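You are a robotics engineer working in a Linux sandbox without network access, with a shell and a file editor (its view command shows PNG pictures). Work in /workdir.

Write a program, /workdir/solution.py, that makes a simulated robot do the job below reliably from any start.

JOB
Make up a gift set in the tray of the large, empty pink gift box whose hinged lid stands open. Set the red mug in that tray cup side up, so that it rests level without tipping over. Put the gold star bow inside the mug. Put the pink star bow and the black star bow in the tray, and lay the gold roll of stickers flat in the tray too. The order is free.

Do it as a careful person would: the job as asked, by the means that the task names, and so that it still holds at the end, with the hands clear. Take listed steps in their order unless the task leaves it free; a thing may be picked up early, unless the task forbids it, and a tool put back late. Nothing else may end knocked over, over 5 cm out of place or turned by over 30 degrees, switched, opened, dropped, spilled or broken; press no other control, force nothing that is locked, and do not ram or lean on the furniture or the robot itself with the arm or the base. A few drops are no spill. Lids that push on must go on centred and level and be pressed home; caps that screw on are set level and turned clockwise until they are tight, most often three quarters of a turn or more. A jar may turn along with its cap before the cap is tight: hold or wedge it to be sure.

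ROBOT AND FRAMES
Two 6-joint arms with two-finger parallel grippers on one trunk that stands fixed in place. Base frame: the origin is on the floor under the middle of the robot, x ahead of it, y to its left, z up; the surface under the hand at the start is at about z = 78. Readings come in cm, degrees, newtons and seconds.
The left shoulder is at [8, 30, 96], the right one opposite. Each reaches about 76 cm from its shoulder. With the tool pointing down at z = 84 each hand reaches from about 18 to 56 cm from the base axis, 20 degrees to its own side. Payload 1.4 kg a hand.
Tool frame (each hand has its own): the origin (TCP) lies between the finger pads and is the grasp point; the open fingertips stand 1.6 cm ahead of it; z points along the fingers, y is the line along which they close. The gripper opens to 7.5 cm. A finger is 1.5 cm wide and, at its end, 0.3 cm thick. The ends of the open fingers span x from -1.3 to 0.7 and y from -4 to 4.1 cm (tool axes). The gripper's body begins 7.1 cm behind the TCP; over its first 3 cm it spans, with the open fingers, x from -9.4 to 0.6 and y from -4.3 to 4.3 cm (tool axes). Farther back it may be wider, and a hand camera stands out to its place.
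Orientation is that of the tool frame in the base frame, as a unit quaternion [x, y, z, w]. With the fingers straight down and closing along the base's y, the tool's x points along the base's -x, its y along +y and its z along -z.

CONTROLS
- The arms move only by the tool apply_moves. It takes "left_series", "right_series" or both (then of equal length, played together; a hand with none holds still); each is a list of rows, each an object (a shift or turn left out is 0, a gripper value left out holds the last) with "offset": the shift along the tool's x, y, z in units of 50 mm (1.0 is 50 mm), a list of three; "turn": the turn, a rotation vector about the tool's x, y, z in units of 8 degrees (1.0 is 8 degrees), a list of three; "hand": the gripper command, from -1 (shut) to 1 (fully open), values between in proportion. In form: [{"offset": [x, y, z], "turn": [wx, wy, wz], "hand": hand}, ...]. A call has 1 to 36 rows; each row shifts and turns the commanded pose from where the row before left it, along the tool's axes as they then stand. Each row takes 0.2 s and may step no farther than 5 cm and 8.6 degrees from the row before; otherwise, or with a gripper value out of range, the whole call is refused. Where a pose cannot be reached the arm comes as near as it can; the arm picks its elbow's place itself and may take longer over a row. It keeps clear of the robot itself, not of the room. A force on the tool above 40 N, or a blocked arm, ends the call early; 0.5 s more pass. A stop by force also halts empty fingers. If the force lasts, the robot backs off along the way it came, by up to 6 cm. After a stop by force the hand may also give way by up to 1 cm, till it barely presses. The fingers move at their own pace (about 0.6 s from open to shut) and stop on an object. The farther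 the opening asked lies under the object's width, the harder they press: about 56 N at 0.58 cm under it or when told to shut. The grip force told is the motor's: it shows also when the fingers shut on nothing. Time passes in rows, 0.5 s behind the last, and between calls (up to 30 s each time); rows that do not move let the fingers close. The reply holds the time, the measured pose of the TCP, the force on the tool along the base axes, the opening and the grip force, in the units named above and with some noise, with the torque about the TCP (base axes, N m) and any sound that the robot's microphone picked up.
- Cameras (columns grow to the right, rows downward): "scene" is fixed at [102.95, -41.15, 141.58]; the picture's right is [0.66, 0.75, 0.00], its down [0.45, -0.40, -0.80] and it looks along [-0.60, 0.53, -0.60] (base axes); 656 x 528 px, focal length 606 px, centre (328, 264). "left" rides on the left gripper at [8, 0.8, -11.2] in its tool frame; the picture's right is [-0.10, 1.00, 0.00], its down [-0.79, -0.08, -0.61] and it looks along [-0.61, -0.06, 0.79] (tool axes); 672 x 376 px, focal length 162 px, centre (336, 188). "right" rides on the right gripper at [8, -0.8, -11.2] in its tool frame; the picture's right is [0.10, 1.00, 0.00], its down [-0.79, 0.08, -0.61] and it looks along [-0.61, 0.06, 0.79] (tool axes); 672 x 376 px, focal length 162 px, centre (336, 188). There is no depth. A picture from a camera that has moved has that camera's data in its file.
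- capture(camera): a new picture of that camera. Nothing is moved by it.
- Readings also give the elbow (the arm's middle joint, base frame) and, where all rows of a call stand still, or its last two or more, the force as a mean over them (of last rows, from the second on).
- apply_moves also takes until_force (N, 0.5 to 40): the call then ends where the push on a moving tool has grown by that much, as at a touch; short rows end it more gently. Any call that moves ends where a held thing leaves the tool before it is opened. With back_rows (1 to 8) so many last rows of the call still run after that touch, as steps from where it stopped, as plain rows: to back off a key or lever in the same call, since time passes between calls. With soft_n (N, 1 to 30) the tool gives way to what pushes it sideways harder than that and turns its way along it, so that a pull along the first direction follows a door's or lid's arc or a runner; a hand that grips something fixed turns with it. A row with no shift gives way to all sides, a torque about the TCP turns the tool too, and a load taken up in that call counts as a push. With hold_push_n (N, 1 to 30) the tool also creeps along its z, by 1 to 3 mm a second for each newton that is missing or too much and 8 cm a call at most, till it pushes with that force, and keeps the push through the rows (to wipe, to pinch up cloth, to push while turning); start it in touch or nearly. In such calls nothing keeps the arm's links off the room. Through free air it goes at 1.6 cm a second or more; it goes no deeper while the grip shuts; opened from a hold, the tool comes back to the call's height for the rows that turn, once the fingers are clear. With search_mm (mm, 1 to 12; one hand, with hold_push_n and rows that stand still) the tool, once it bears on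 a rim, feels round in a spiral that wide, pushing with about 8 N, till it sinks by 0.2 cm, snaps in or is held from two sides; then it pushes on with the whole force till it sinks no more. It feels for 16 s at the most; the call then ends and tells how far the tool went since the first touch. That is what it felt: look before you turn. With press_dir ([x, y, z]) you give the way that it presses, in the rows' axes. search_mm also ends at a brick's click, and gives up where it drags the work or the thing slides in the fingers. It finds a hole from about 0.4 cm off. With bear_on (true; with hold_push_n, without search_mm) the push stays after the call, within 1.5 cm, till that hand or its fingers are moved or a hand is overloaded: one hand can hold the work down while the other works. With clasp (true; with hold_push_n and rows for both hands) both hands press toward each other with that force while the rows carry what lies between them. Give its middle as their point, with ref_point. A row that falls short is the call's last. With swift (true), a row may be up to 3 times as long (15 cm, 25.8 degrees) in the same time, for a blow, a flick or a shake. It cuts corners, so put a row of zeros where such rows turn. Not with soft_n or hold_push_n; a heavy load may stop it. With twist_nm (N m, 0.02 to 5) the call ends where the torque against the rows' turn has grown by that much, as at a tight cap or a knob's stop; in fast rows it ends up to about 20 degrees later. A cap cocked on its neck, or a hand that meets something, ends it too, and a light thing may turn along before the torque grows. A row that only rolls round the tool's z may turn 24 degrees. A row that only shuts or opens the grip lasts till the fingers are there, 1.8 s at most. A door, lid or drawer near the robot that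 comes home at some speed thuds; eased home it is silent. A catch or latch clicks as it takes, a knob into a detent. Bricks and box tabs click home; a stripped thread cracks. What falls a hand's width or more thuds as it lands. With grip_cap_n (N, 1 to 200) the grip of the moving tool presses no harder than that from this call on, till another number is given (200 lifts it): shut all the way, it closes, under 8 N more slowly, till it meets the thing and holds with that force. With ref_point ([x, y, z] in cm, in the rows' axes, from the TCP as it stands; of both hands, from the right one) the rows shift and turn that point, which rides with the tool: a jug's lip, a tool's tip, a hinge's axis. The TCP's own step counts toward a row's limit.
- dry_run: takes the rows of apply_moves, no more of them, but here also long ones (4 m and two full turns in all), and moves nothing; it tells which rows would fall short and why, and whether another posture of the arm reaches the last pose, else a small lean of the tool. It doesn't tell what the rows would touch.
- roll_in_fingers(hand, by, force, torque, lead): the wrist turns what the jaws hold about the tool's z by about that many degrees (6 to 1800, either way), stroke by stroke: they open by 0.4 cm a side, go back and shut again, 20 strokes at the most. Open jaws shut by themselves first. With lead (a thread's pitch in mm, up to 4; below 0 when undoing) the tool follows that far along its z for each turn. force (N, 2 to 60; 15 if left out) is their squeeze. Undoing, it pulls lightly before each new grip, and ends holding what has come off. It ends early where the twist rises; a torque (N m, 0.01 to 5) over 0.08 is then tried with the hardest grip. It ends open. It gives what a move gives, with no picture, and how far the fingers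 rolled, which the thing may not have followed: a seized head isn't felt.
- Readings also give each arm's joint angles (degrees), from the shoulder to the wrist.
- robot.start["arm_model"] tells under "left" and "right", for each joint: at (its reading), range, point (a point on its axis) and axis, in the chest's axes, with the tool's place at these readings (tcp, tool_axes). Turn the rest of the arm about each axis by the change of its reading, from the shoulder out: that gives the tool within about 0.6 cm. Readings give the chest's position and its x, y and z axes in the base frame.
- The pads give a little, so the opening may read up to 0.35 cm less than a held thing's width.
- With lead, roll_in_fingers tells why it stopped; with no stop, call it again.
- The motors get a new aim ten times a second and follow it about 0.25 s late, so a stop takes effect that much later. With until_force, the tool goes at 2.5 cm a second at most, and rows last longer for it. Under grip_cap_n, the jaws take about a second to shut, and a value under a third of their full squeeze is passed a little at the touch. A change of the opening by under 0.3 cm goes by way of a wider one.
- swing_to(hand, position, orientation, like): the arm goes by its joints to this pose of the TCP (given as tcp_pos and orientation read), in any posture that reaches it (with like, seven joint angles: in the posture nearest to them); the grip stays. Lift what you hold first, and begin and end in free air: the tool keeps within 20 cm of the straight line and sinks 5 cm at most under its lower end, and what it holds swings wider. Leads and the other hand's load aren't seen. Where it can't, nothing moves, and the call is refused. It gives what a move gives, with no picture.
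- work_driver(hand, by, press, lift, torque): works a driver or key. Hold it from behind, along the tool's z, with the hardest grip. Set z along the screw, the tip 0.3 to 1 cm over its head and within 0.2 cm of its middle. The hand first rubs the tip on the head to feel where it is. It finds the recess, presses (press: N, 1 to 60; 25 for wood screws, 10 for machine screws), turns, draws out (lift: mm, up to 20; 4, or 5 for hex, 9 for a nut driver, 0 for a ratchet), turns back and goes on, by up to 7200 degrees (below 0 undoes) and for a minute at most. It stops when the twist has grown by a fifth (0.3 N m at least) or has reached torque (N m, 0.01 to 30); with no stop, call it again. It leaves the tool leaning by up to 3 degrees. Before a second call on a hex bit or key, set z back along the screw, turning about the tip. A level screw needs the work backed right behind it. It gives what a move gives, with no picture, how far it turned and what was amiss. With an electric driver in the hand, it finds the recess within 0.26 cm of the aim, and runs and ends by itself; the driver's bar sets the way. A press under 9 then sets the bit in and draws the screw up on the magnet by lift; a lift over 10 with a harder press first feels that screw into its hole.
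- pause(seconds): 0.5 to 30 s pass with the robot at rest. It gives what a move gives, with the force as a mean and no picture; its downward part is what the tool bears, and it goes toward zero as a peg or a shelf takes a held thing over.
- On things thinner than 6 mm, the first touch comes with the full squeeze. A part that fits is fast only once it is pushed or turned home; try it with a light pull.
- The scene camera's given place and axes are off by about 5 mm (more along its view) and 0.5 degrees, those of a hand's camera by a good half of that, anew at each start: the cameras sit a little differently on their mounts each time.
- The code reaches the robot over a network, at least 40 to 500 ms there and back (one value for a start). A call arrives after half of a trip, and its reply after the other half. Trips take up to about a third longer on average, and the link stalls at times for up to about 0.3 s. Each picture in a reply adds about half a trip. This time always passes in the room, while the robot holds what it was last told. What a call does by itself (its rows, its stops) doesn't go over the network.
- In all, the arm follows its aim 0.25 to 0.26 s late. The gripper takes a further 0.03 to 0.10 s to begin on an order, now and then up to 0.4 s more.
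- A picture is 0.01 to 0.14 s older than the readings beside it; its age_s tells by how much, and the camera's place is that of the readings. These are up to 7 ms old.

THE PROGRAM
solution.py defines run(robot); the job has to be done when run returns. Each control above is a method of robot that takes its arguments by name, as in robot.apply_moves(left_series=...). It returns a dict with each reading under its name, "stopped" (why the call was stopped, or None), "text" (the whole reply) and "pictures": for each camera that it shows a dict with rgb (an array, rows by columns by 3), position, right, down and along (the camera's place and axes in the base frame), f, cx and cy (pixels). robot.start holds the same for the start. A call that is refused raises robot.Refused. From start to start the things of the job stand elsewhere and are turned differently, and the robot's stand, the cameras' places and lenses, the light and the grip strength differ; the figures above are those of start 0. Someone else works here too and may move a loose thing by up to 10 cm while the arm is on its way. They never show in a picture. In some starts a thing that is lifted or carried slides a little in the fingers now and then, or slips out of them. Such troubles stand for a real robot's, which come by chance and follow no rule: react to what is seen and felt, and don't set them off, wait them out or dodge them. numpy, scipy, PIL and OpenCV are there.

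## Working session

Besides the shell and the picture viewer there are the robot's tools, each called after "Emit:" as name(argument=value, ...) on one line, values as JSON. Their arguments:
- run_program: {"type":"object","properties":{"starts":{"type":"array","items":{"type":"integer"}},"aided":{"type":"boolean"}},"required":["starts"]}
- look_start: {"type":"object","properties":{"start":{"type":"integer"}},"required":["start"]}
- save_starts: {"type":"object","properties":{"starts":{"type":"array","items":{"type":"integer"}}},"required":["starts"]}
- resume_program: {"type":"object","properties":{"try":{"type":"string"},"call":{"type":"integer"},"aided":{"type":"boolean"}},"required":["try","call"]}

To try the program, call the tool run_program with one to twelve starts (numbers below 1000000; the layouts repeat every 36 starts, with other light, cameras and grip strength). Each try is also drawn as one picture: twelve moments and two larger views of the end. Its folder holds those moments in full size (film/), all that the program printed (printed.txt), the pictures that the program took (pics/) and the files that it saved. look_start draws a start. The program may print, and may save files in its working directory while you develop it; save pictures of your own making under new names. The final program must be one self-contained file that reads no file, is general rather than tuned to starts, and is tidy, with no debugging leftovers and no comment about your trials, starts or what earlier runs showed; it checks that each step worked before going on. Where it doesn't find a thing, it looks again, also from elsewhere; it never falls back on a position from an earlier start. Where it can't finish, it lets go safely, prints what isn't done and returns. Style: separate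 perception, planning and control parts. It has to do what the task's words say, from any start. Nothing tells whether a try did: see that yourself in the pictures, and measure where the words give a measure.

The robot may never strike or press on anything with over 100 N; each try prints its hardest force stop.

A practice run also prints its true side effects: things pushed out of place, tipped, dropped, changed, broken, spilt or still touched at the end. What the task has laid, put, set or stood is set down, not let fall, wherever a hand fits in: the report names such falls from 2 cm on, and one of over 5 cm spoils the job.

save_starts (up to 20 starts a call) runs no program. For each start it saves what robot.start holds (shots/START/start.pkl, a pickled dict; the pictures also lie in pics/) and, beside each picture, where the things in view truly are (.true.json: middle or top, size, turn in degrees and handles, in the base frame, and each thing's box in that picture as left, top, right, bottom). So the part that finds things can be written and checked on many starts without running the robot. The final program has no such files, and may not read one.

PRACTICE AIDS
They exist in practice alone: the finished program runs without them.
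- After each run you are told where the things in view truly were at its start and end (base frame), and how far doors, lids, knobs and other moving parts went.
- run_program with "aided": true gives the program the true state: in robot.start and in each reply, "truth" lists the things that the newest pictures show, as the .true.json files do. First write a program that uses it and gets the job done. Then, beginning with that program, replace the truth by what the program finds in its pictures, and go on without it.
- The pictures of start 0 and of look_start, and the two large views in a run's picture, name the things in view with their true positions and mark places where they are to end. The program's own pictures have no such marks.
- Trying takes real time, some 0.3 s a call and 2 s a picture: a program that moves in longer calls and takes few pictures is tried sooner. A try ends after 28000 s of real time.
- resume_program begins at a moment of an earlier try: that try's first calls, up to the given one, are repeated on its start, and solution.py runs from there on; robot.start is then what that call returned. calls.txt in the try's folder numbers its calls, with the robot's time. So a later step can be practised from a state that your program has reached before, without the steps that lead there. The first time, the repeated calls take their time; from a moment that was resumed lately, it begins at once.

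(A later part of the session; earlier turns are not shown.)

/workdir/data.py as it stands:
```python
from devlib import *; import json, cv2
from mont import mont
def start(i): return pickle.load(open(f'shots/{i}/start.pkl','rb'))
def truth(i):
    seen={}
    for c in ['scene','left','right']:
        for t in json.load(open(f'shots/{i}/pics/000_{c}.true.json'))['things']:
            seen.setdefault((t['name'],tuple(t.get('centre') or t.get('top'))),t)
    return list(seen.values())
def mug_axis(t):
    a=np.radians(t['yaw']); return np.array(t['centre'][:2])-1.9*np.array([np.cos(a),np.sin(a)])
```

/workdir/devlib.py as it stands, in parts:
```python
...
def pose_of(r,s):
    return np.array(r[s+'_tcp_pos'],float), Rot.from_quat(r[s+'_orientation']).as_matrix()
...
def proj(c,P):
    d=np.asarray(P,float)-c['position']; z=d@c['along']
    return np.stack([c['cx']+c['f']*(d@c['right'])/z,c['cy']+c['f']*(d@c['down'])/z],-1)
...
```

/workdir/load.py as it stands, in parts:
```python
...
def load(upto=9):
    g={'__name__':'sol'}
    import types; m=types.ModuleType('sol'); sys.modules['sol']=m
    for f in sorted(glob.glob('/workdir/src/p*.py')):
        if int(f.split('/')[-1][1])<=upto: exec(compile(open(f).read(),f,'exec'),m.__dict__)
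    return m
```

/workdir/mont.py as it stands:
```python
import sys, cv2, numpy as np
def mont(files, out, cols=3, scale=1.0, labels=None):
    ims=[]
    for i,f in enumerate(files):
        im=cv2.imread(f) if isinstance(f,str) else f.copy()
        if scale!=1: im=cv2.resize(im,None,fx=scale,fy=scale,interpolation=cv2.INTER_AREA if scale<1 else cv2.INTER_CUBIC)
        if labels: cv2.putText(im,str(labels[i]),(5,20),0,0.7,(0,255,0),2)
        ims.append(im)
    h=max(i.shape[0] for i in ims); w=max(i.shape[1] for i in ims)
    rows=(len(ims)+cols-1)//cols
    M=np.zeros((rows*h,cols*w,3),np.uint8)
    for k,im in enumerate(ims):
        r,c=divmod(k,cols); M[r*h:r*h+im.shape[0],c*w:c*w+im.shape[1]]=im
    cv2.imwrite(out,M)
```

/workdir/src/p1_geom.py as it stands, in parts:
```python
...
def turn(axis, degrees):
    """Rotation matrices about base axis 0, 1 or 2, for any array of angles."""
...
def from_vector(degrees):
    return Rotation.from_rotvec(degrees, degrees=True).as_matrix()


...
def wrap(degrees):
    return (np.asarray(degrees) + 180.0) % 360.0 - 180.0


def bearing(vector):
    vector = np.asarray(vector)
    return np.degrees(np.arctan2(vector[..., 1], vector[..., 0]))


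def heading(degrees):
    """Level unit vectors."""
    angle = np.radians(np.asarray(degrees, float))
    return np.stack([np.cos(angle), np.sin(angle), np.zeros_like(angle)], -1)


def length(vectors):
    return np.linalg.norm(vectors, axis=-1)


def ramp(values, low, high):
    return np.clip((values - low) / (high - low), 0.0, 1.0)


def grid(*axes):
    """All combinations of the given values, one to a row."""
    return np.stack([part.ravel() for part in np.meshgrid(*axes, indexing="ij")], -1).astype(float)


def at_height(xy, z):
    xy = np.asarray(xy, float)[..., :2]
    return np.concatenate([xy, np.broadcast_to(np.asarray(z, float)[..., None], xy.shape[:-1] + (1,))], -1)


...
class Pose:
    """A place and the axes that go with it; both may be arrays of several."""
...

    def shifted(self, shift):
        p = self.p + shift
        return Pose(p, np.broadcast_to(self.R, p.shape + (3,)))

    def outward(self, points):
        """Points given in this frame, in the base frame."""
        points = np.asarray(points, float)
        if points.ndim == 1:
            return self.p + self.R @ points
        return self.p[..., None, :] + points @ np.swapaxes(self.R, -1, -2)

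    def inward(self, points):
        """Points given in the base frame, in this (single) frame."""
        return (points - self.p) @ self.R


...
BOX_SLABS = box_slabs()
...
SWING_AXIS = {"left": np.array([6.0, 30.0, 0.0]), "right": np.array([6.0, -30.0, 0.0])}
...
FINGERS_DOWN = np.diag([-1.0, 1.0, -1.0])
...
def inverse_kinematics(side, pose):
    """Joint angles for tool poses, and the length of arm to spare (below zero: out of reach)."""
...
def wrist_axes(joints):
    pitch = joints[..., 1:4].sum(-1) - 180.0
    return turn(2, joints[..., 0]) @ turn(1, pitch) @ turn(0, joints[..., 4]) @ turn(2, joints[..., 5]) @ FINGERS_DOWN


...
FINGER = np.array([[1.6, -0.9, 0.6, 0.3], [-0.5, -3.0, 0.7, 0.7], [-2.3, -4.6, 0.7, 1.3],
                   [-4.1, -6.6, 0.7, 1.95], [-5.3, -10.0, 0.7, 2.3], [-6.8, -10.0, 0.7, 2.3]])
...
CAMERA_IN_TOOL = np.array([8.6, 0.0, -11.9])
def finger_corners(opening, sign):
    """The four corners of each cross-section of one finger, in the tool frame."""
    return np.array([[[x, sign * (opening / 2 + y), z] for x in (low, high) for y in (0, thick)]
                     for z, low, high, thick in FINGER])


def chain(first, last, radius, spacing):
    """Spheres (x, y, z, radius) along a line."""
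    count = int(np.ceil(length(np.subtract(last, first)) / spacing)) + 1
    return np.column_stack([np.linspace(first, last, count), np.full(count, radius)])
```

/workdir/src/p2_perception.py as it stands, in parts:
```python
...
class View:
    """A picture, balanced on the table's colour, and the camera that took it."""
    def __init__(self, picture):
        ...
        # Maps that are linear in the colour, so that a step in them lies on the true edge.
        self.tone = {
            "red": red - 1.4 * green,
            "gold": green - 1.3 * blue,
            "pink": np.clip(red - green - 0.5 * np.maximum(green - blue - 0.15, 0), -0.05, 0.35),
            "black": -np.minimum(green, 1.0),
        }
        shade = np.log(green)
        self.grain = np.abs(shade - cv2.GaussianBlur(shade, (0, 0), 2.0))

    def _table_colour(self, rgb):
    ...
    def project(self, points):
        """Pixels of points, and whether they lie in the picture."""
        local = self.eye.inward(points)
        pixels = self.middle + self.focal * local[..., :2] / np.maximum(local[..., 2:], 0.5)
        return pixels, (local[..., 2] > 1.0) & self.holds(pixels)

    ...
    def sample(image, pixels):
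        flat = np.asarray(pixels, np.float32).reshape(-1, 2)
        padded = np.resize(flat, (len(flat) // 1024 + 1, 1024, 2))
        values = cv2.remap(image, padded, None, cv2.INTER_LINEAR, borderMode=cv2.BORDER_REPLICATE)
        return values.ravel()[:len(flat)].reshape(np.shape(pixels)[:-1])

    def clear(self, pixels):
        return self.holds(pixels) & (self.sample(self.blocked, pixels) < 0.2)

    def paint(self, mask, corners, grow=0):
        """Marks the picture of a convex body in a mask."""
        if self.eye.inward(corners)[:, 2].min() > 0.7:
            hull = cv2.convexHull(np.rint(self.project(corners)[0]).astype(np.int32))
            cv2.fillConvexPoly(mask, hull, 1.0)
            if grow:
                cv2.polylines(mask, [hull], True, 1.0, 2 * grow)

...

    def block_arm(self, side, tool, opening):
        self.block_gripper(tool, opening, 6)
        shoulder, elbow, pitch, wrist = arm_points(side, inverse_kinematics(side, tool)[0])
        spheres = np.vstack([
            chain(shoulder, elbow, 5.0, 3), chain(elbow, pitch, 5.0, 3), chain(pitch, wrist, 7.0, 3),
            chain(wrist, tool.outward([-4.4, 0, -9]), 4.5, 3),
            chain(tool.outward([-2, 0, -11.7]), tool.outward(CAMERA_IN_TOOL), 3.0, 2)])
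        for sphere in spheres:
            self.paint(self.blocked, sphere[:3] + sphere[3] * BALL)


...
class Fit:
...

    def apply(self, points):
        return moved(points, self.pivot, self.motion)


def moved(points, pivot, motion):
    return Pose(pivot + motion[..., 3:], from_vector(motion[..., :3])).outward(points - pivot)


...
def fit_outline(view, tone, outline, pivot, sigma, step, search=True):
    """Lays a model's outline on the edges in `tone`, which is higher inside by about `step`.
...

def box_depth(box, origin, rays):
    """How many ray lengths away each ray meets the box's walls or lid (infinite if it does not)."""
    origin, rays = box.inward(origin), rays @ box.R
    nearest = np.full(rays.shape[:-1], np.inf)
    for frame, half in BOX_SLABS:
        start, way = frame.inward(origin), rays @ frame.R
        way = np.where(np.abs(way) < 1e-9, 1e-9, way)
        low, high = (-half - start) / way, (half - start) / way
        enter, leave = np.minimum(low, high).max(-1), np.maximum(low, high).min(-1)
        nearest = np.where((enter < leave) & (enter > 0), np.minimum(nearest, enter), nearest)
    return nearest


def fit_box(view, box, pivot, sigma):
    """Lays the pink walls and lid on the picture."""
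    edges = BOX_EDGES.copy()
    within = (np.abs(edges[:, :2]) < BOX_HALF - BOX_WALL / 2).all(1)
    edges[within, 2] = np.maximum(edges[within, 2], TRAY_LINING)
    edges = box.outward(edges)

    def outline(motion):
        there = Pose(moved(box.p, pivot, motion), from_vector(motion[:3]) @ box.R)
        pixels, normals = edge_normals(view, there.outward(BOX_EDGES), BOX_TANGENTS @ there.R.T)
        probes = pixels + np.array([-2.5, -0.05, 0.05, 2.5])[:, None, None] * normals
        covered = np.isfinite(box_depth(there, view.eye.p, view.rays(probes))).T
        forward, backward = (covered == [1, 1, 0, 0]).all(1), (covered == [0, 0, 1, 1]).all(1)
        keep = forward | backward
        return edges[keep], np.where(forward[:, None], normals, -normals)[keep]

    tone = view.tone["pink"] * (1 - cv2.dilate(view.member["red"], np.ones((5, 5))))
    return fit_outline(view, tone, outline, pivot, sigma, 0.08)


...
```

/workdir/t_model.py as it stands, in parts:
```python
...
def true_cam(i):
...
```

View /workdir/v/a.png

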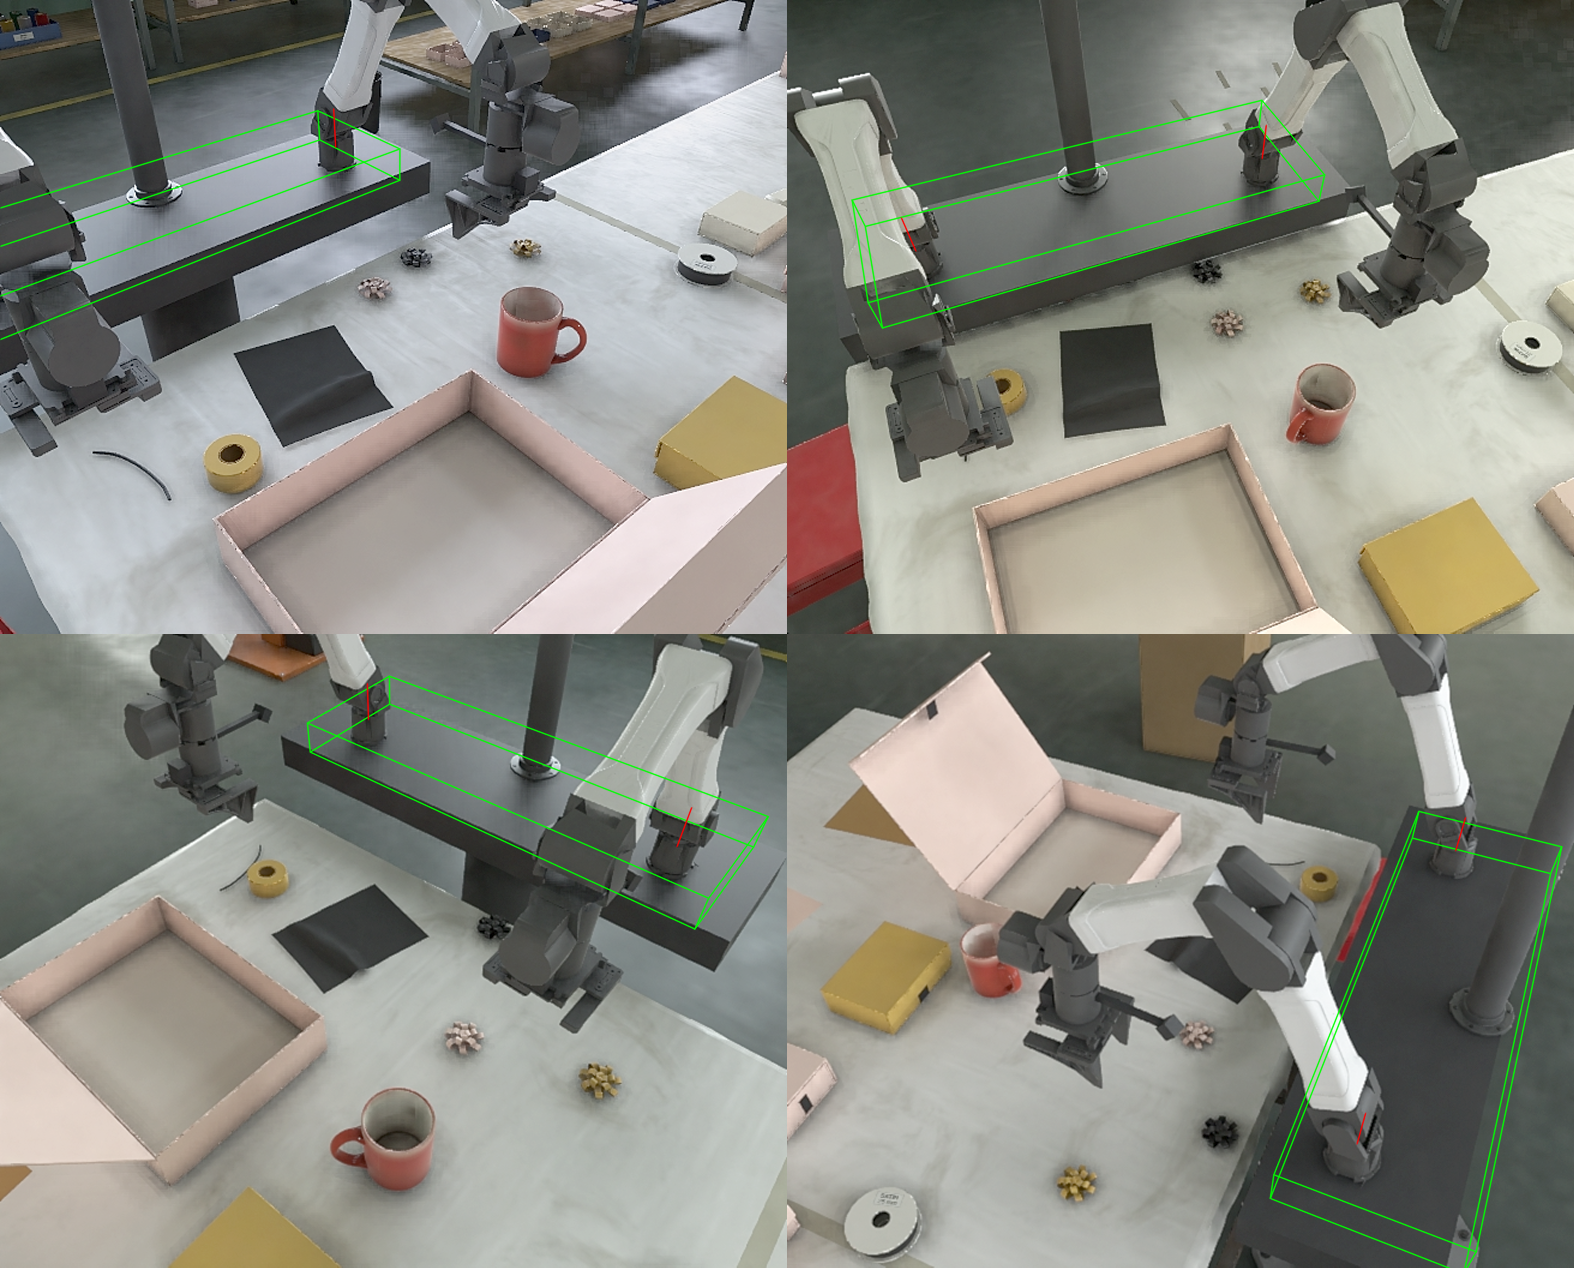

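```bash
cd /workdir && cat > t_beam.py <<'EOF'
from t_model import *
C={i:true_cam(i)[0] for i in (0,13,29,8)}
obs=[(0,(1,1,1),(430,160)),(0,(1,1,0),(430,193)),(13,(1,1,1),(727,303)),(13,(1,1,0),(714,336)),(13,(1,-1,1),(283,103)),(13,(1,-1,0),(288,134)),(29,(1,-1,1),(1408-787,805-634)),(13,(0,1,1),(785,226))]
def P(x,k): return np.array([x[0] if k[0] else x[1],k[1]*x[2],x[3] if k[2] else x[4]])
r=least_squares(lambda x:np.concatenate([proj(C[i],P(x,k))-np.array(u)/1.2 for i,k,u in obs]),[14,-10,42,86,80],loss='soft_l1')
print(r.x.round(1),r.fun.round(1))
EOF
python t_beam.py
```

```text
[16.5 -5.1 42.8 86.2 79.6] [-0.7  0.7 -1.5  0.5  2.   1.3 -0.6  0.2 -1.4 -2.4 -2.2 -2.9  0.3  0.3
 -2.7 -0.8]
```

```bash
cd /workdir && cat > t_crop.py <<'EOF'
from data import *; from load import load
S=load(2)
# name the bows by colour at their true places, show crops of the colour maps
import sys
rows=[]
for i in range(0,36,3):
    s=start(i); v=S.View(s['pictures']['scene']); rgb=s['pictures']['scene']['rgb'][...,::-1]
    row=[]
    for t in json.load(open(f'shots/{i}/pics/000_scene.true.json'))['things']:
        if t['name']!='star bow' or 'box' not in t: continue
        b=t['box']; c=np.array([b[0]+b[2],b[1]+b[3]])/2
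        cr=lambda im: cv2.resize(cv2.getRectSubPix(np.ascontiguousarray(im),(60,60),tuple(c)),(120,120),interpolation=cv2.INTER_CUBIC)
        g=lambda m: np.dstack([np.uint8(np.clip(m,0,1)*255)]*3)
        row+=[cr(rgb),cr(g(v.redness/0.3)),cr(g(cv2.GaussianBlur(v.grain,(0,0),1.5)/0.15)),cr(g(v.light/1.5))]
    row+=[np.zeros((120,120,3),np.uint8)]*(12-len(row)); rows+=row[:12]
mont(rows,'v/a.png',12)
EOF
python t_crop.py; grep "large magnetic gift box (" layouts.txt | awk '{print $5,$6}' | sort | uniq -c
```

```text
      2 (51.6, -57.3,
      1 (62.0, -14.0,
      1 (62.0, -9.0,
      5 (67.0, -14.0,
      2 (67.0, -19.0,
      2 (67.0, -4.0,
      3 (67.0, -9.0,
      2 (72.0, -14.0,
      1 (72.0, -19.0,
      1 (72.0, -49.0,
      9 (72.0, -9.0,
      4 (77.0, -14.0,
      1 (77.0, -24.0,
      1 (77.0, -44.0,
```

View /workdir/v/a.png

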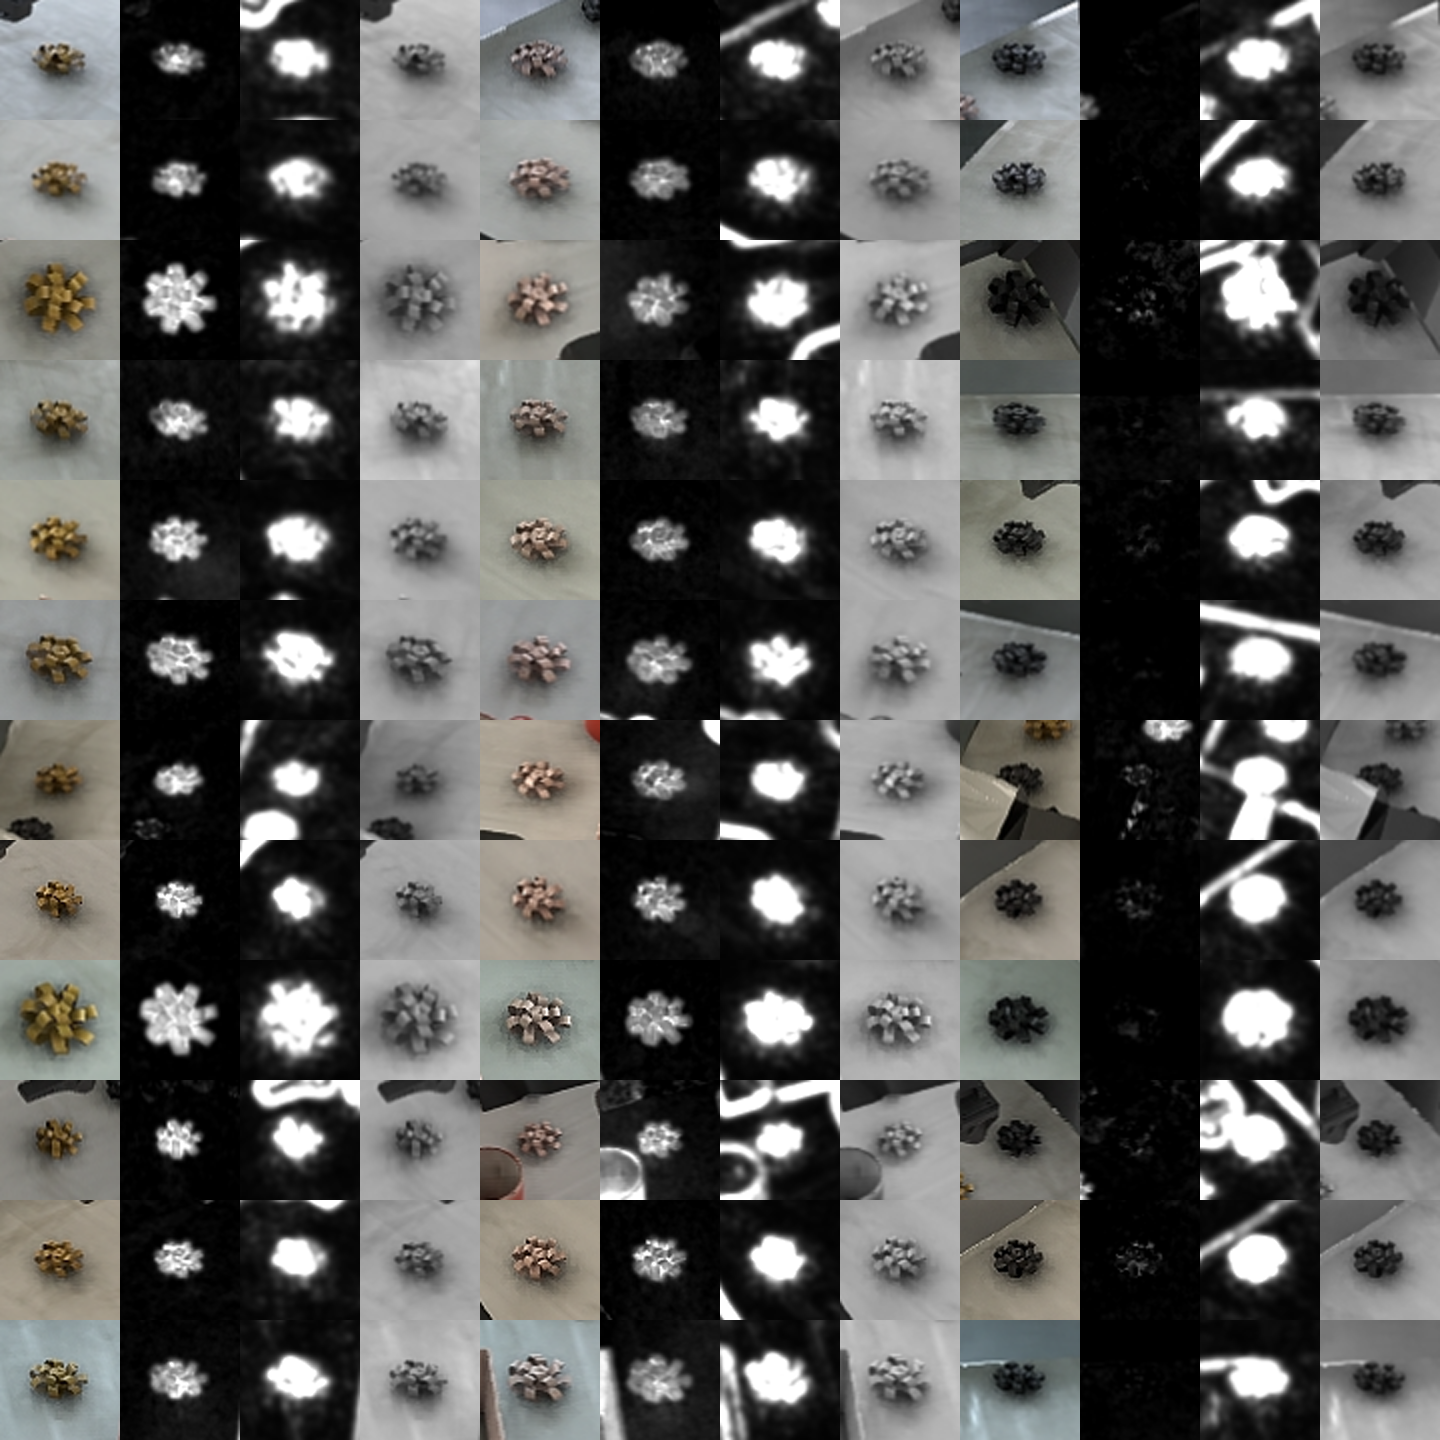

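```bash
cd /workdir && cat > t_wb.py <<'EOF'
from data import *; from load import load
S=load(2)
for st in (0,7,12):
    out=[]
    for r,c in [(None,start(st))]+pickle.load(open(f'runs/005_start{st}/log.pkl','rb')):
        p=c['pictures']['left']; w=S.View(p); rgb=cv2.GaussianBlur(np.float32(p['rgb']),(0,0),.6)+4
        t=w._table_colour(rgb); g=rgb[330:370,320:350].mean((0,1))
        out.append(f"{t[1]:.0f}/{np.log(t[0]/t[1]):.2f}/{np.log(t[1]/t[2]):.2f}/g{g[1]:.0f}")
    print(st,' '.join(out))
EOF
python t_wb.py
```

```text
0 186/-0.05/-0.02/g89 185/-0.06/-0.02/g87 188/-0.06/-0.02/g80 182/-0.05/-0.02/g67 180/-0.05/-0.02/g59 202/-0.05/-0.02/g74 172/-0.05/-0.02/g63 180/-0.05/-0.01/g82 174/-0.05/-0.02/g66 188/-0.05/-0.01/g77 134/-0.07/-0.01/g71 160/-0.03/0.00/g64 153/-0.02/0.01/g60 174/-0.06/-0.02/g56 114/-0.07/0.05/g75 183/-0.06/-0.02/g87
7 153/-0.01/0.05/g66 182/-0.01/0.05/g81 167/-0.00/0.05/g67 171/0.00/0.05/g63 159/0.00/0.06/g54 155/0.00/0.05/g57 152/0.00/0.05/g55 145/-0.01/0.06/g68 163/-0.00/0.05/g62 113/-0.02/0.09/g62 92/-0.02/0.10/g58 143/0.01/0.08/g56 133/0.02/0.11/g56 158/-0.01/0.05/g53 106/-0.03/0.12/g62 166/-0.01/0.05/g74
12 157/-0.03/0.05/g79 163/-0.03/0.05/g84 173/-0.03/0.06/g80 160/-0.02/0.06/g65 177/-0.02/0.06/g65 172/-0.02/0.05/g70 167/-0.02/0.06/g68 148/-0.03/0.05/g72 177/-0.02/0.05/g71 142/-0.03/0.06/g61 146/-0.03/0.05/g76 149/-0.01/0.06/g62 130/0.02/0.10/g53 169/-0.03/0.05/g53 161/-0.04/0.06/g69 158/-0.03/0.05/g83
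```

```bash
cd /workdir && cat >> src/p1_geom.py <<'EOF'


def gripper_spheres(opening):
    """Spheres that stand for the fingers, the gripper's body, the wrist and the hand camera."""
    spheres = []
    for z in (1.3, 0.4, -0.6, -1.8, -3.2, -4.7, -6.2):
        low, high, thick = (np.interp(-z, -FINGER[:, 0], FINGER[:, k]) for k in (1, 2, 3))
        radius = max(0.3, thick / 2)
        for sign in (1, -1):
            y = sign * (opening / 2 + thick - radius)
            spheres.append(chain((high - radius, y, z), (low + radius, y, z), radius, 4.5))
    spheres += [chain((x, -3.0, -8.0), (x, 3.0, -8.0), 1.6, 3.0) for x in (-0.8, -8.8)]
    spheres.append([[-4.4, 0, -12, 3.6], [-4.4, 0, -17, 3.6], [-10, 0, -17.5, 5.0]])
    spheres.append(chain((0, 0, -11.8), CAMERA_IN_TOOL - (2, 0, 0), 0.9, 1.7))
    spheres += [[[*(CAMERA_IN_TOOL + (0, y, 0)), 1.6]] for y in (-0.8, 0.8)]
    return np.vstack(spheres)


# The robot's own beam, and its shoulders and mast as posts (place, radius, top).
BEAM = (Pose(np.array([5.6, 0.0, 83.0]), np.eye(3)), np.array([10.8, 43.0, 3.3]))
POSTS = [(SWING_AXIS["left"], 5.5, 104.0), (SWING_AXIS["right"], 5.5, 104.0), (np.zeros(3), 5.0, 170.0)]


def slab_distance(points, frame, half):
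    return length(np.maximum(np.abs(frame.inward(points)) - half, 0.0))


def post_distance(points, foot, radius, top):
    beside = np.maximum(apart(points, foot) - radius, 0.0)
    return np.hypot(beside, np.maximum(points[..., 2] - top, 0.0))


def slab_depth(origin, rays, frame, half):
    """How many ray lengths away each ray meets a slab (infinite if it does not)."""
    start, way = frame.inward(origin), rays @ frame.R
    way = np.where(np.abs(way) < 1e-9, 1e-9, way)
    low, high = (-half - start) / way, (half - start) / way
    enter, leave = np.minimum(low, high).max(-1), np.maximum(low, high).min(-1)
    return np.where((enter < leave) & (enter > 0), enter, np.inf)
EOF
python - <<'EOF'
import re
p='/workdir/src/p1_geom.py'; s=open(p).read()
s=s.replace('''def ramp(values''','''def apart(first, second):
    """Distance as seen from above."""
    return length(first[..., :2] - second[..., :2])


def unit(vectors):
    return vectors / np.maximum(length(vectors), 1e-9)[..., None]


def ramp(values''')
s=s.replace('''    def shifted(self, shift):''','''    def __matmul__(self, other):
        """A pose given in this frame, in the base frame."""
        return Pose(self.p + (self.R @ other.p[..., None])[..., 0], self.R @ other.R)

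    def inverse(self):
        return Pose(-self.p @ self.R, self.R.T)

    def shifted(self, shift):''')
open(p,'w').write(s)
p='/workdir/src/p2_perception.py'; s=open(p).read()
a=s.index('def box_depth'); b=s.index('def fit_box')
s=s[:a]+'''def box_depth(box, origin, rays):
    """How many ray lengths away each ray meets the box's walls or lid (infinite if it does not)."""
    return np.min([slab_depth(origin, rays, box @ frame, half) for frame, half in BOX_SLABS], 0)


'''+s[b:]
open(p,'w').write(s)
EOF
cat > src/p2b_things.py <<'EOF'


# ---- The robot's hands ---------------------------------------------------------------

@dataclass
class Calibration:
    """How one hand and its camera truly lie, compared with what the motors read."""
    side: str
    mount: Pose = None                                              # the camera in the tool frame
    twist: np.ndarray = field(default_factory=lambda: np.zeros(3))  # of the wrist's pitch, lean and roll
    shift: np.ndarray = field(default_factory=lambda: np.zeros(3))
    known: bool = False

    def _error(self, pose):
        joints = inverse_kinematics(self.side, pose)[0]
        return wrist_axes(joints + np.r_[0, 0, 0, self.twist]) @ np.swapaxes(wrist_axes(joints), -1, -2)

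    def true(self, read):
        return Pose(read.p + self.shift, self._error(read) @ read.R)

    def read(self, true):
        return Pose(true.p - self.shift, np.swapaxes(self._error(true), -1, -2) @ true.R)

    def learn(self, read, true):
        joints = inverse_kinematics(self.side, read)[0]
        wrist = Rotation.from_matrix(turn(2, -joints[0]) @ true.R @ FINGERS_DOWN).as_euler("YXZ", degrees=True)
        self.twist = wrap(wrist - [joints[1:4].sum() - 180.0, joints[4], joints[5]])
        self.shift = true.p - read.p
        self.known = True


def hull_outline(view, points, keep=None):
    """Those of a convex body's points that bound its picture, and the outward normals there."""
    pixels = view.project(points)[0]
    corners = pixels[cv2.convexHull(pixels.astype(np.float32), returnPoints=False)[:, 0]]
    normals = unit(np.roll(corners, -1, 0) - corners)[:, ::-1] * [1, -1]
    inside = (corners * normals).sum(1) - pixels @ normals.T
    bounding = inside.min(1) < 0.12
    if keep is not None:
        bounding &= keep
    return bounding, normals[inside.argmin(1)][bounding]


def fit_mount(view, tool, opening):
    """The hand camera's pose in the tool frame, from where it sees the fingers."""
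    fingers = []
    for sign in (1, -1):
        corners = finger_corners(opening, sign)
        fingers.append(tool.outward(np.vstack([np.linspace(corners[k], corners[k + 1], 9).reshape(-1, 3)
                                               for k in range(3)])))

    def outline(motion):
        parts = [(finger, *hull_outline(view, moved(finger, view.eye.p, motion), tool.inward(finger)[:, 2] > -3.0))
                 for finger in fingers]
        return np.vstack([finger[keep] for finger, keep, _ in parts]), np.vstack([part[2] for part in parts])

    fit = fit_outline(view, view.tone["black"], outline, view.eye.p, (0.3, 0.3, 0.3, 0.3, 0.3, 0.3), 0.35)
    return (fit.place(tool) if fit.share > 0.5 else tool).inverse() @ view.eye, fit


def calibrate(view, box, calibration, read):
    """Corrects the hand's pose by where its camera sees the box; tells whether that could be done."""
    tool = calibration.true(read)
    sigma = (1.0, 1.0, 1.0, 0.5, 0.5, 0.4) if calibration.known else (3.0, 3.0, 3.0, 1.0, 1.0, 0.6)
    fit = fit_box(view, box, tool.p, sigma)
    if fit.share < 0.65 or fit.count < 70:
        return False
    calibration.learn(read, fit.transform().inverse() @ tool)
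    view.eye = calibration.true(read) @ calibration.mount
    return True


# ---- Round things --------------------------------------------------------------------

RIM = heading(np.arange(0.0, 360.0, 5.0))
SIGHT_ANGLES = np.radians(np.arange(0.0, 360.0, 20.0))


def body_points(name):
    """Points on a thing's surface, in its own frame (from the middle of its foot), ring by ring."""
    kind = KINDS[name]
    heights = np.linspace(0.4, kind.height, 19) if name == MUG else np.linspace(0.0, kind.height, 7)
    return np.vstack([at_height(kind.radius * RIM, z) for z in heights])


def handle_points(bearings):
    """Points along the mug's handle, for handles that point to these bearings."""
    return heading(bearings)[..., None, :] * HANDLE[:, :1] + HANDLE[:, 1:] * UP


def silhouettes(view, name, feet):
    """Pixels of the middles of things that stand on `feet`, and the ways from there to their outlines."""
    kind = KINDS[name]
    middles = feet + UP * kind.height / 2
    sight = unit(middles - view.eye.p)
    across = unit(np.cross(sight, UP))
    normals = (np.cos(SIGHT_ANGLES)[:, None] * np.cross(across, sight)[:, None]
               + np.sin(SIGHT_ANGLES)[:, None] * across[:, None])
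    half = np.array([kind.radius, kind.radius, kind.height / 2])
    if name in BOWS:
        outline = half * unit(normals * half)
    else:
        outline = half * at_height(unit(normals[..., :2]), 2 * ramp(normals[..., 2], -0.2, 0.2) - 1)
    pixels = view.project(middles)[0][:, None]
    return pixels, view.project(middles[:, None] + outline)[0] - pixels


def mean_over(view, image, pixels):
    """The mean of an image over those pixels of each row that are in plain sight, and their share."""
    seen = view.clear(pixels)
    return (view.sample(image, pixels) * seen).sum(-1) / np.maximum(seen.sum(-1), 1), seen.mean(-1)


def likeness(view, name, feet):
    """How much the picture looks like the thing standing on each of `feet`, and how much of it would show."""
    member = view.member[KINDS[name].colour]
    middles, ways = silhouettes(view, name, feet)
    inside = middles + np.hstack([0.4 * ways[:, ::2], 0.75 * ways])
    outside = middles + np.hstack([1.25 * ways, 1.5 * ways])
    if name == MUG:
        wall = grid(np.arange(-60, 61, 20), (1.5, 3.5, 5.5, 7.5))
        toward = heading(bearing(view.eye.p - feet)[:, None] + wall[:, 0])
        inside = view.project(feet[:, None] + at_height(KINDS[MUG].radius * toward, wall[:, 1]))[0]
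    within, shown = mean_over(view, member, inside)
    around, framed = mean_over(view, member, outside)
    score = within - around
    if name == MUG:
        score -= mean_over(view, member, view.project(feet[:, None] + at_height(2 * RIM[::12], KINDS[MUG].height))[0])[0]
    else:
        ruffled = mean_over(view, view.ruffled, inside)[0]
        score *= 0.3 + 0.7 * ruffled if name in BOWS else 1.0 - 0.5 * ruffled
    shown = np.minimum(shown, 1.5 * framed) * (length(ways).min(1) > 2.5)
    return score * ramp(shown, 0.25, 0.6), shown


def centre_bow(view, name, foot):
    """The place near `foot` where a bow's outline best parts its colour from the ground."""
    member = view.member[KINDS[name].colour] - 0.5
    for reach in (1.2, 0.5):
        feet = foot + at_height(grid(*[np.linspace(-reach, reach, 13)] * 2), 0.0)
        middles, ways = silhouettes(view, name, feet)
        pixels = middles + np.hstack([scale * ways for scale in (0.6, 0.75, 0.9, 1.05, 1.2, 1.35)])
        signs = np.repeat([1, 1, 1, -1, -1, -1], ways.shape[1])
        score = (view.sample(member, pixels) * view.clear(pixels) * signs).mean(1)
        weight = np.exp((score - score.max()) / 0.02)
        foot = weight @ feet / weight.sum()
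    return foot


def fit_cylinder(view, name, pose, sigma):
    """Lays the outline of the mug or the roll on the picture."""
    own = body_points(name)
    points = pose.outward(own)
    coloured = own[:, 2] < KINDS[name].height - (1.4 if name == MUG else -1.0)

    def outline(motion):
        bounding, normals = hull_outline(view, moved(points, pose.p, motion), coloured)
        return points[bounding], normals

    return fit_outline(view, view.tone[KINDS[name].colour], outline, pose.p, sigma, 0.5)


def handle_evidence(view, mug):
    """For each direction of RIM in the mug's own frame, how much the picture speaks for a handle there."""
    body = np.zeros_like(view.blocked)
    view.paint(body, mug.outward(body_points(MUG)), 2)
    pixels = view.project(mug.outward(handle_points(bearing(RIM)).reshape(-1, 3)))[0].reshape(len(RIM), -1, 2)
    red = view.sample(cv2.dilate(view.member["red"], np.ones((2, 2))), pixels)
    return ((2 * red - 1) * view.clear(pixels) * (view.sample(body, pixels) < 0.1)).sum(1)
EOF
python - <<'EOF'
p='/workdir/src/p2_perception.py'; s=open(p).read()
s=s.replace('''    def apply(self, points):
        return moved(points, self.pivot, self.motion)
''','''    def transform(self):
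        rotation = from_vector(self.motion[:3])
        return Pose(self.pivot + self.motion[3:] - rotation @ self.pivot, rotation)

    def apply(self, points):
        return moved(points, self.pivot, self.motion)

    def place(self, pose):
        return self.transform() @ pose
''')
s=s.replace('''        self.grain = np.abs(shade - cv2.GaussianBlur(shade, (0, 0), 2.0))
''','''        grain = cv2.GaussianBlur(np.abs(shade - cv2.GaussianBlur(shade, (0, 0), 2.0)), (0, 0), 1.5)
        self.ruffled = ramp(grain, 0.035, 0.08)
        self.member["pink"] = (ramp(cv2.GaussianBlur(self.redness, (0, 0), 1.0), 0.04, 0.11) * self.ruffled
                               * (1 - cv2.GaussianBlur(vivid, (0, 0), 1.0)) * lit)
''')
s=s.replace('''    def block_arm(''','''    def block_slabs(self, slabs):
        pixels = grid(*(np.arange(1.5, size, 4) for size in self.size[::-1]))[:, ::-1]
        rays = self.rays(pixels)
        met = np.min([slab_depth(self.eye.p, rays, frame, half) for frame, half in slabs], 0)
        met = (np.isfinite(met) & (self.eye.p[2] + np.minimum(met, 1e3) * rays[:, 2] > TABLE_Z)).astype(np.float32)
        mask = cv2.resize(met.reshape(self.size[::-1] // 4), tuple(self.size))
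        self.blocked = np.maximum(self.blocked, cv2.dilate(mask, np.ones((3, 3))))

    def block_arm(''')
open(p,'w').write(s)
EOF
mv src/p2_perception.py src/p2a_perception.py
cat > t_mount.py <<'EOF'
from data import *; from load import load
S=load(2); np.set_printoptions(suppress=True,linewidth=200)
ims=[]
for i in range(36):
    s=start(i); o=str(i)
    for side in S.SIDES:
        w=S.View(s['pictures'][side]); tool=S.Pose(*pose_of(s,side))
        m,f=S.fit_mount(w,tool,s[side+'_grip_width'])
        d=tool.R.T@(f.apply(tool.p)-tool.p)
        o+=f" | {d.round(2)} {f.share:.2f} {f.count}"
        if len(ims)<12 and i%3==0 and side=='left':
            k=3; im=cv2.resize(s['pictures'][side]['rgb'][140:280,230:440,::-1],None,fx=k,fy=k,interpolation=cv2.INTER_CUBIC)
            for sg in(1,-1):
                P=f.apply(tool.outward(S.finger_corners(7.5,sg)[:4].reshape(-1,3))); u=(w.project(P)[0]-[230,140]+0.5)*k-0.5
                cv2.polylines(im,[cv2.convexHull(np.int32(u*16))],True,(0,255,0),1,cv2.LINE_AA,4)
            ims.append(im)
    print(o)
mont(ims,'v/a.png',3,0.8)
EOF
python t_mount.py
```

```text
0 | [ 0.2  -0.27 -0.76] 0.82 23 | [-0.01 -0.03 -0.47] 0.93 26
1 | [ 0.42 -0.17 -1.27] 0.93 25 | [ 0.36 -0.04 -0.76] 0.93 26
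2 | [ 0.19 -0.29 -0.67] 0.89 25 | [ 0.27 -0.03 -0.77] 0.89 24
3 | [ 0.39  0.12 -0.98] 0.89 25 | [ 0.38 -0.13 -0.64] 0.96 27
4 | [-0.04 -0.31  0.04] 0.13 4 | [ 0.55  0.26 -0.83] 0.89 25
5 | [ 0.25  0.06 -0.77] 0.93 25 | [ 0.38 -0.2  -0.9 ] 0.89 25
6 | [ 0.48  0.11 -0.75] 0.89 25 | [-0.04  0.18 -0.71] 0.89 25
7 | [ 0.01  0.2  -0.83] 0.93 26 | [ 0.32  0.05 -0.69] 0.93 26
8 | [-0.06  0.34 -0.35] 0.93 26 | [ 0.44  0.02 -1.  ] 0.93 25
9 | [ 0.34 -0.09 -0.99] 0.96 26 | [-0.42  0.03 -0.26] 0.48 14
10 | [ 0.38 -0.18 -0.61] 0.66 19 | [-0.56  0.56  0.47] 0.61 19
11 | [ 0.3  -0.05 -1.01] 0.85 23 | [ 0.18 -0.1  -0.64] 0.82 23
12 | [ 0.49 -0.07 -1.11] 0.85 23 | [ 0.6  -0.26 -1.27] 0.93 25
13 | [ 0.2  -0.13 -0.92] 0.89 24 | [-0.06  0.03 -0.57] 0.89 25
14 | [ 0.27 -0.29 -0.92] 0.82 23 | [-0.11  0.34 -0.41] 0.86 25
15 | [ 0.37 -0.19 -0.82] 0.93 25 | [-0.16  0.25 -0.16] 0.47 14
16 | [ 0.3   0.09 -0.94] 0.93 25 | [ 0.23  0.12 -0.6 ] 0.93 27
17 | [ 0.52  0.03 -1.04] 0.93 25 | [-0.2   0.02 -0.86] 0.85 23
18 | [ 0.32  0.14 -0.86] 0.70 19 | [ 0.49 -0.09 -0.61] 0.89 25
19 | [-0.02 -0.19  0.02] 0.17 5 | [-0.1  -0.15 -0.7 ] 0.89 25
20 | [ 0.34 -0.03 -0.88] 0.89 24 | [ 0.09 -0.43 -0.87] 0.86 24
21 | [ 0.2  -0.17 -0.76] 0.93 26 | [ 0.49 -0.16 -0.78] 0.86 24
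22 | [-0.   -0.24 -0.58] 0.82 23 | [ 0.23  0.23 -0.93] 0.93 26
23 | [ 0.23 -0.22 -0.86] 0.93 26 | [ 0.16 -0.05 -0.85] 0.89 24
24 | [ 0.58 -0.01 -1.38] 0.93 25 | [ 0.17 -0.08 -0.57] 0.86 25
25 | [ 0.26 -0.05 -0.56] 0.93 26 | [-0.1   0.43 -0.24] 0.93 28
26 | [-0.36 -0.02 -0.49] 0.93 27 | [ 0.23 -0.08 -0.67] 0.93 26
27 | [-0.09 -0.15 -0.6 ] 0.97 28 | [ 0.26  0.16 -0.6 ] 0.85 23
28 | [-0.02 -0.39 -0.56] 0.93 26 | [-0.17  0.27 -0.17] 0.45 13
29 | [ 0.77  0.05 -1.1 ] 0.81 22 | [ 0.64  0.24 -1.01] 0.89 25
30 | [ 0.23  0.11 -0.54] 0.97 28 | [ 0.29 -0.02 -0.76] 0.93 25
31 | [-0.02 -0.08 -0.64] 0.93 26 | [ 0.53 -0.46 -1.1 ] 0.93 26
32 | [ 0.3  -0.09 -0.56] 0.93 26 | [-0.58  0.21  0.11] 0.66 19
33 | [ 0.2  -0.11 -0.75] 0.79 22 | [ 0.05 -0.08 -0.66] 0.79 22
34 | [ 0.28 -0.28 -0.96] 0.93 25 | [ 0.16  0.07 -1.01] 0.93 25
35 | [ 1.08  0.08 -0.42] 0.64 18 | [ 0.38 -0.04 -0.79] 0.82 23
```

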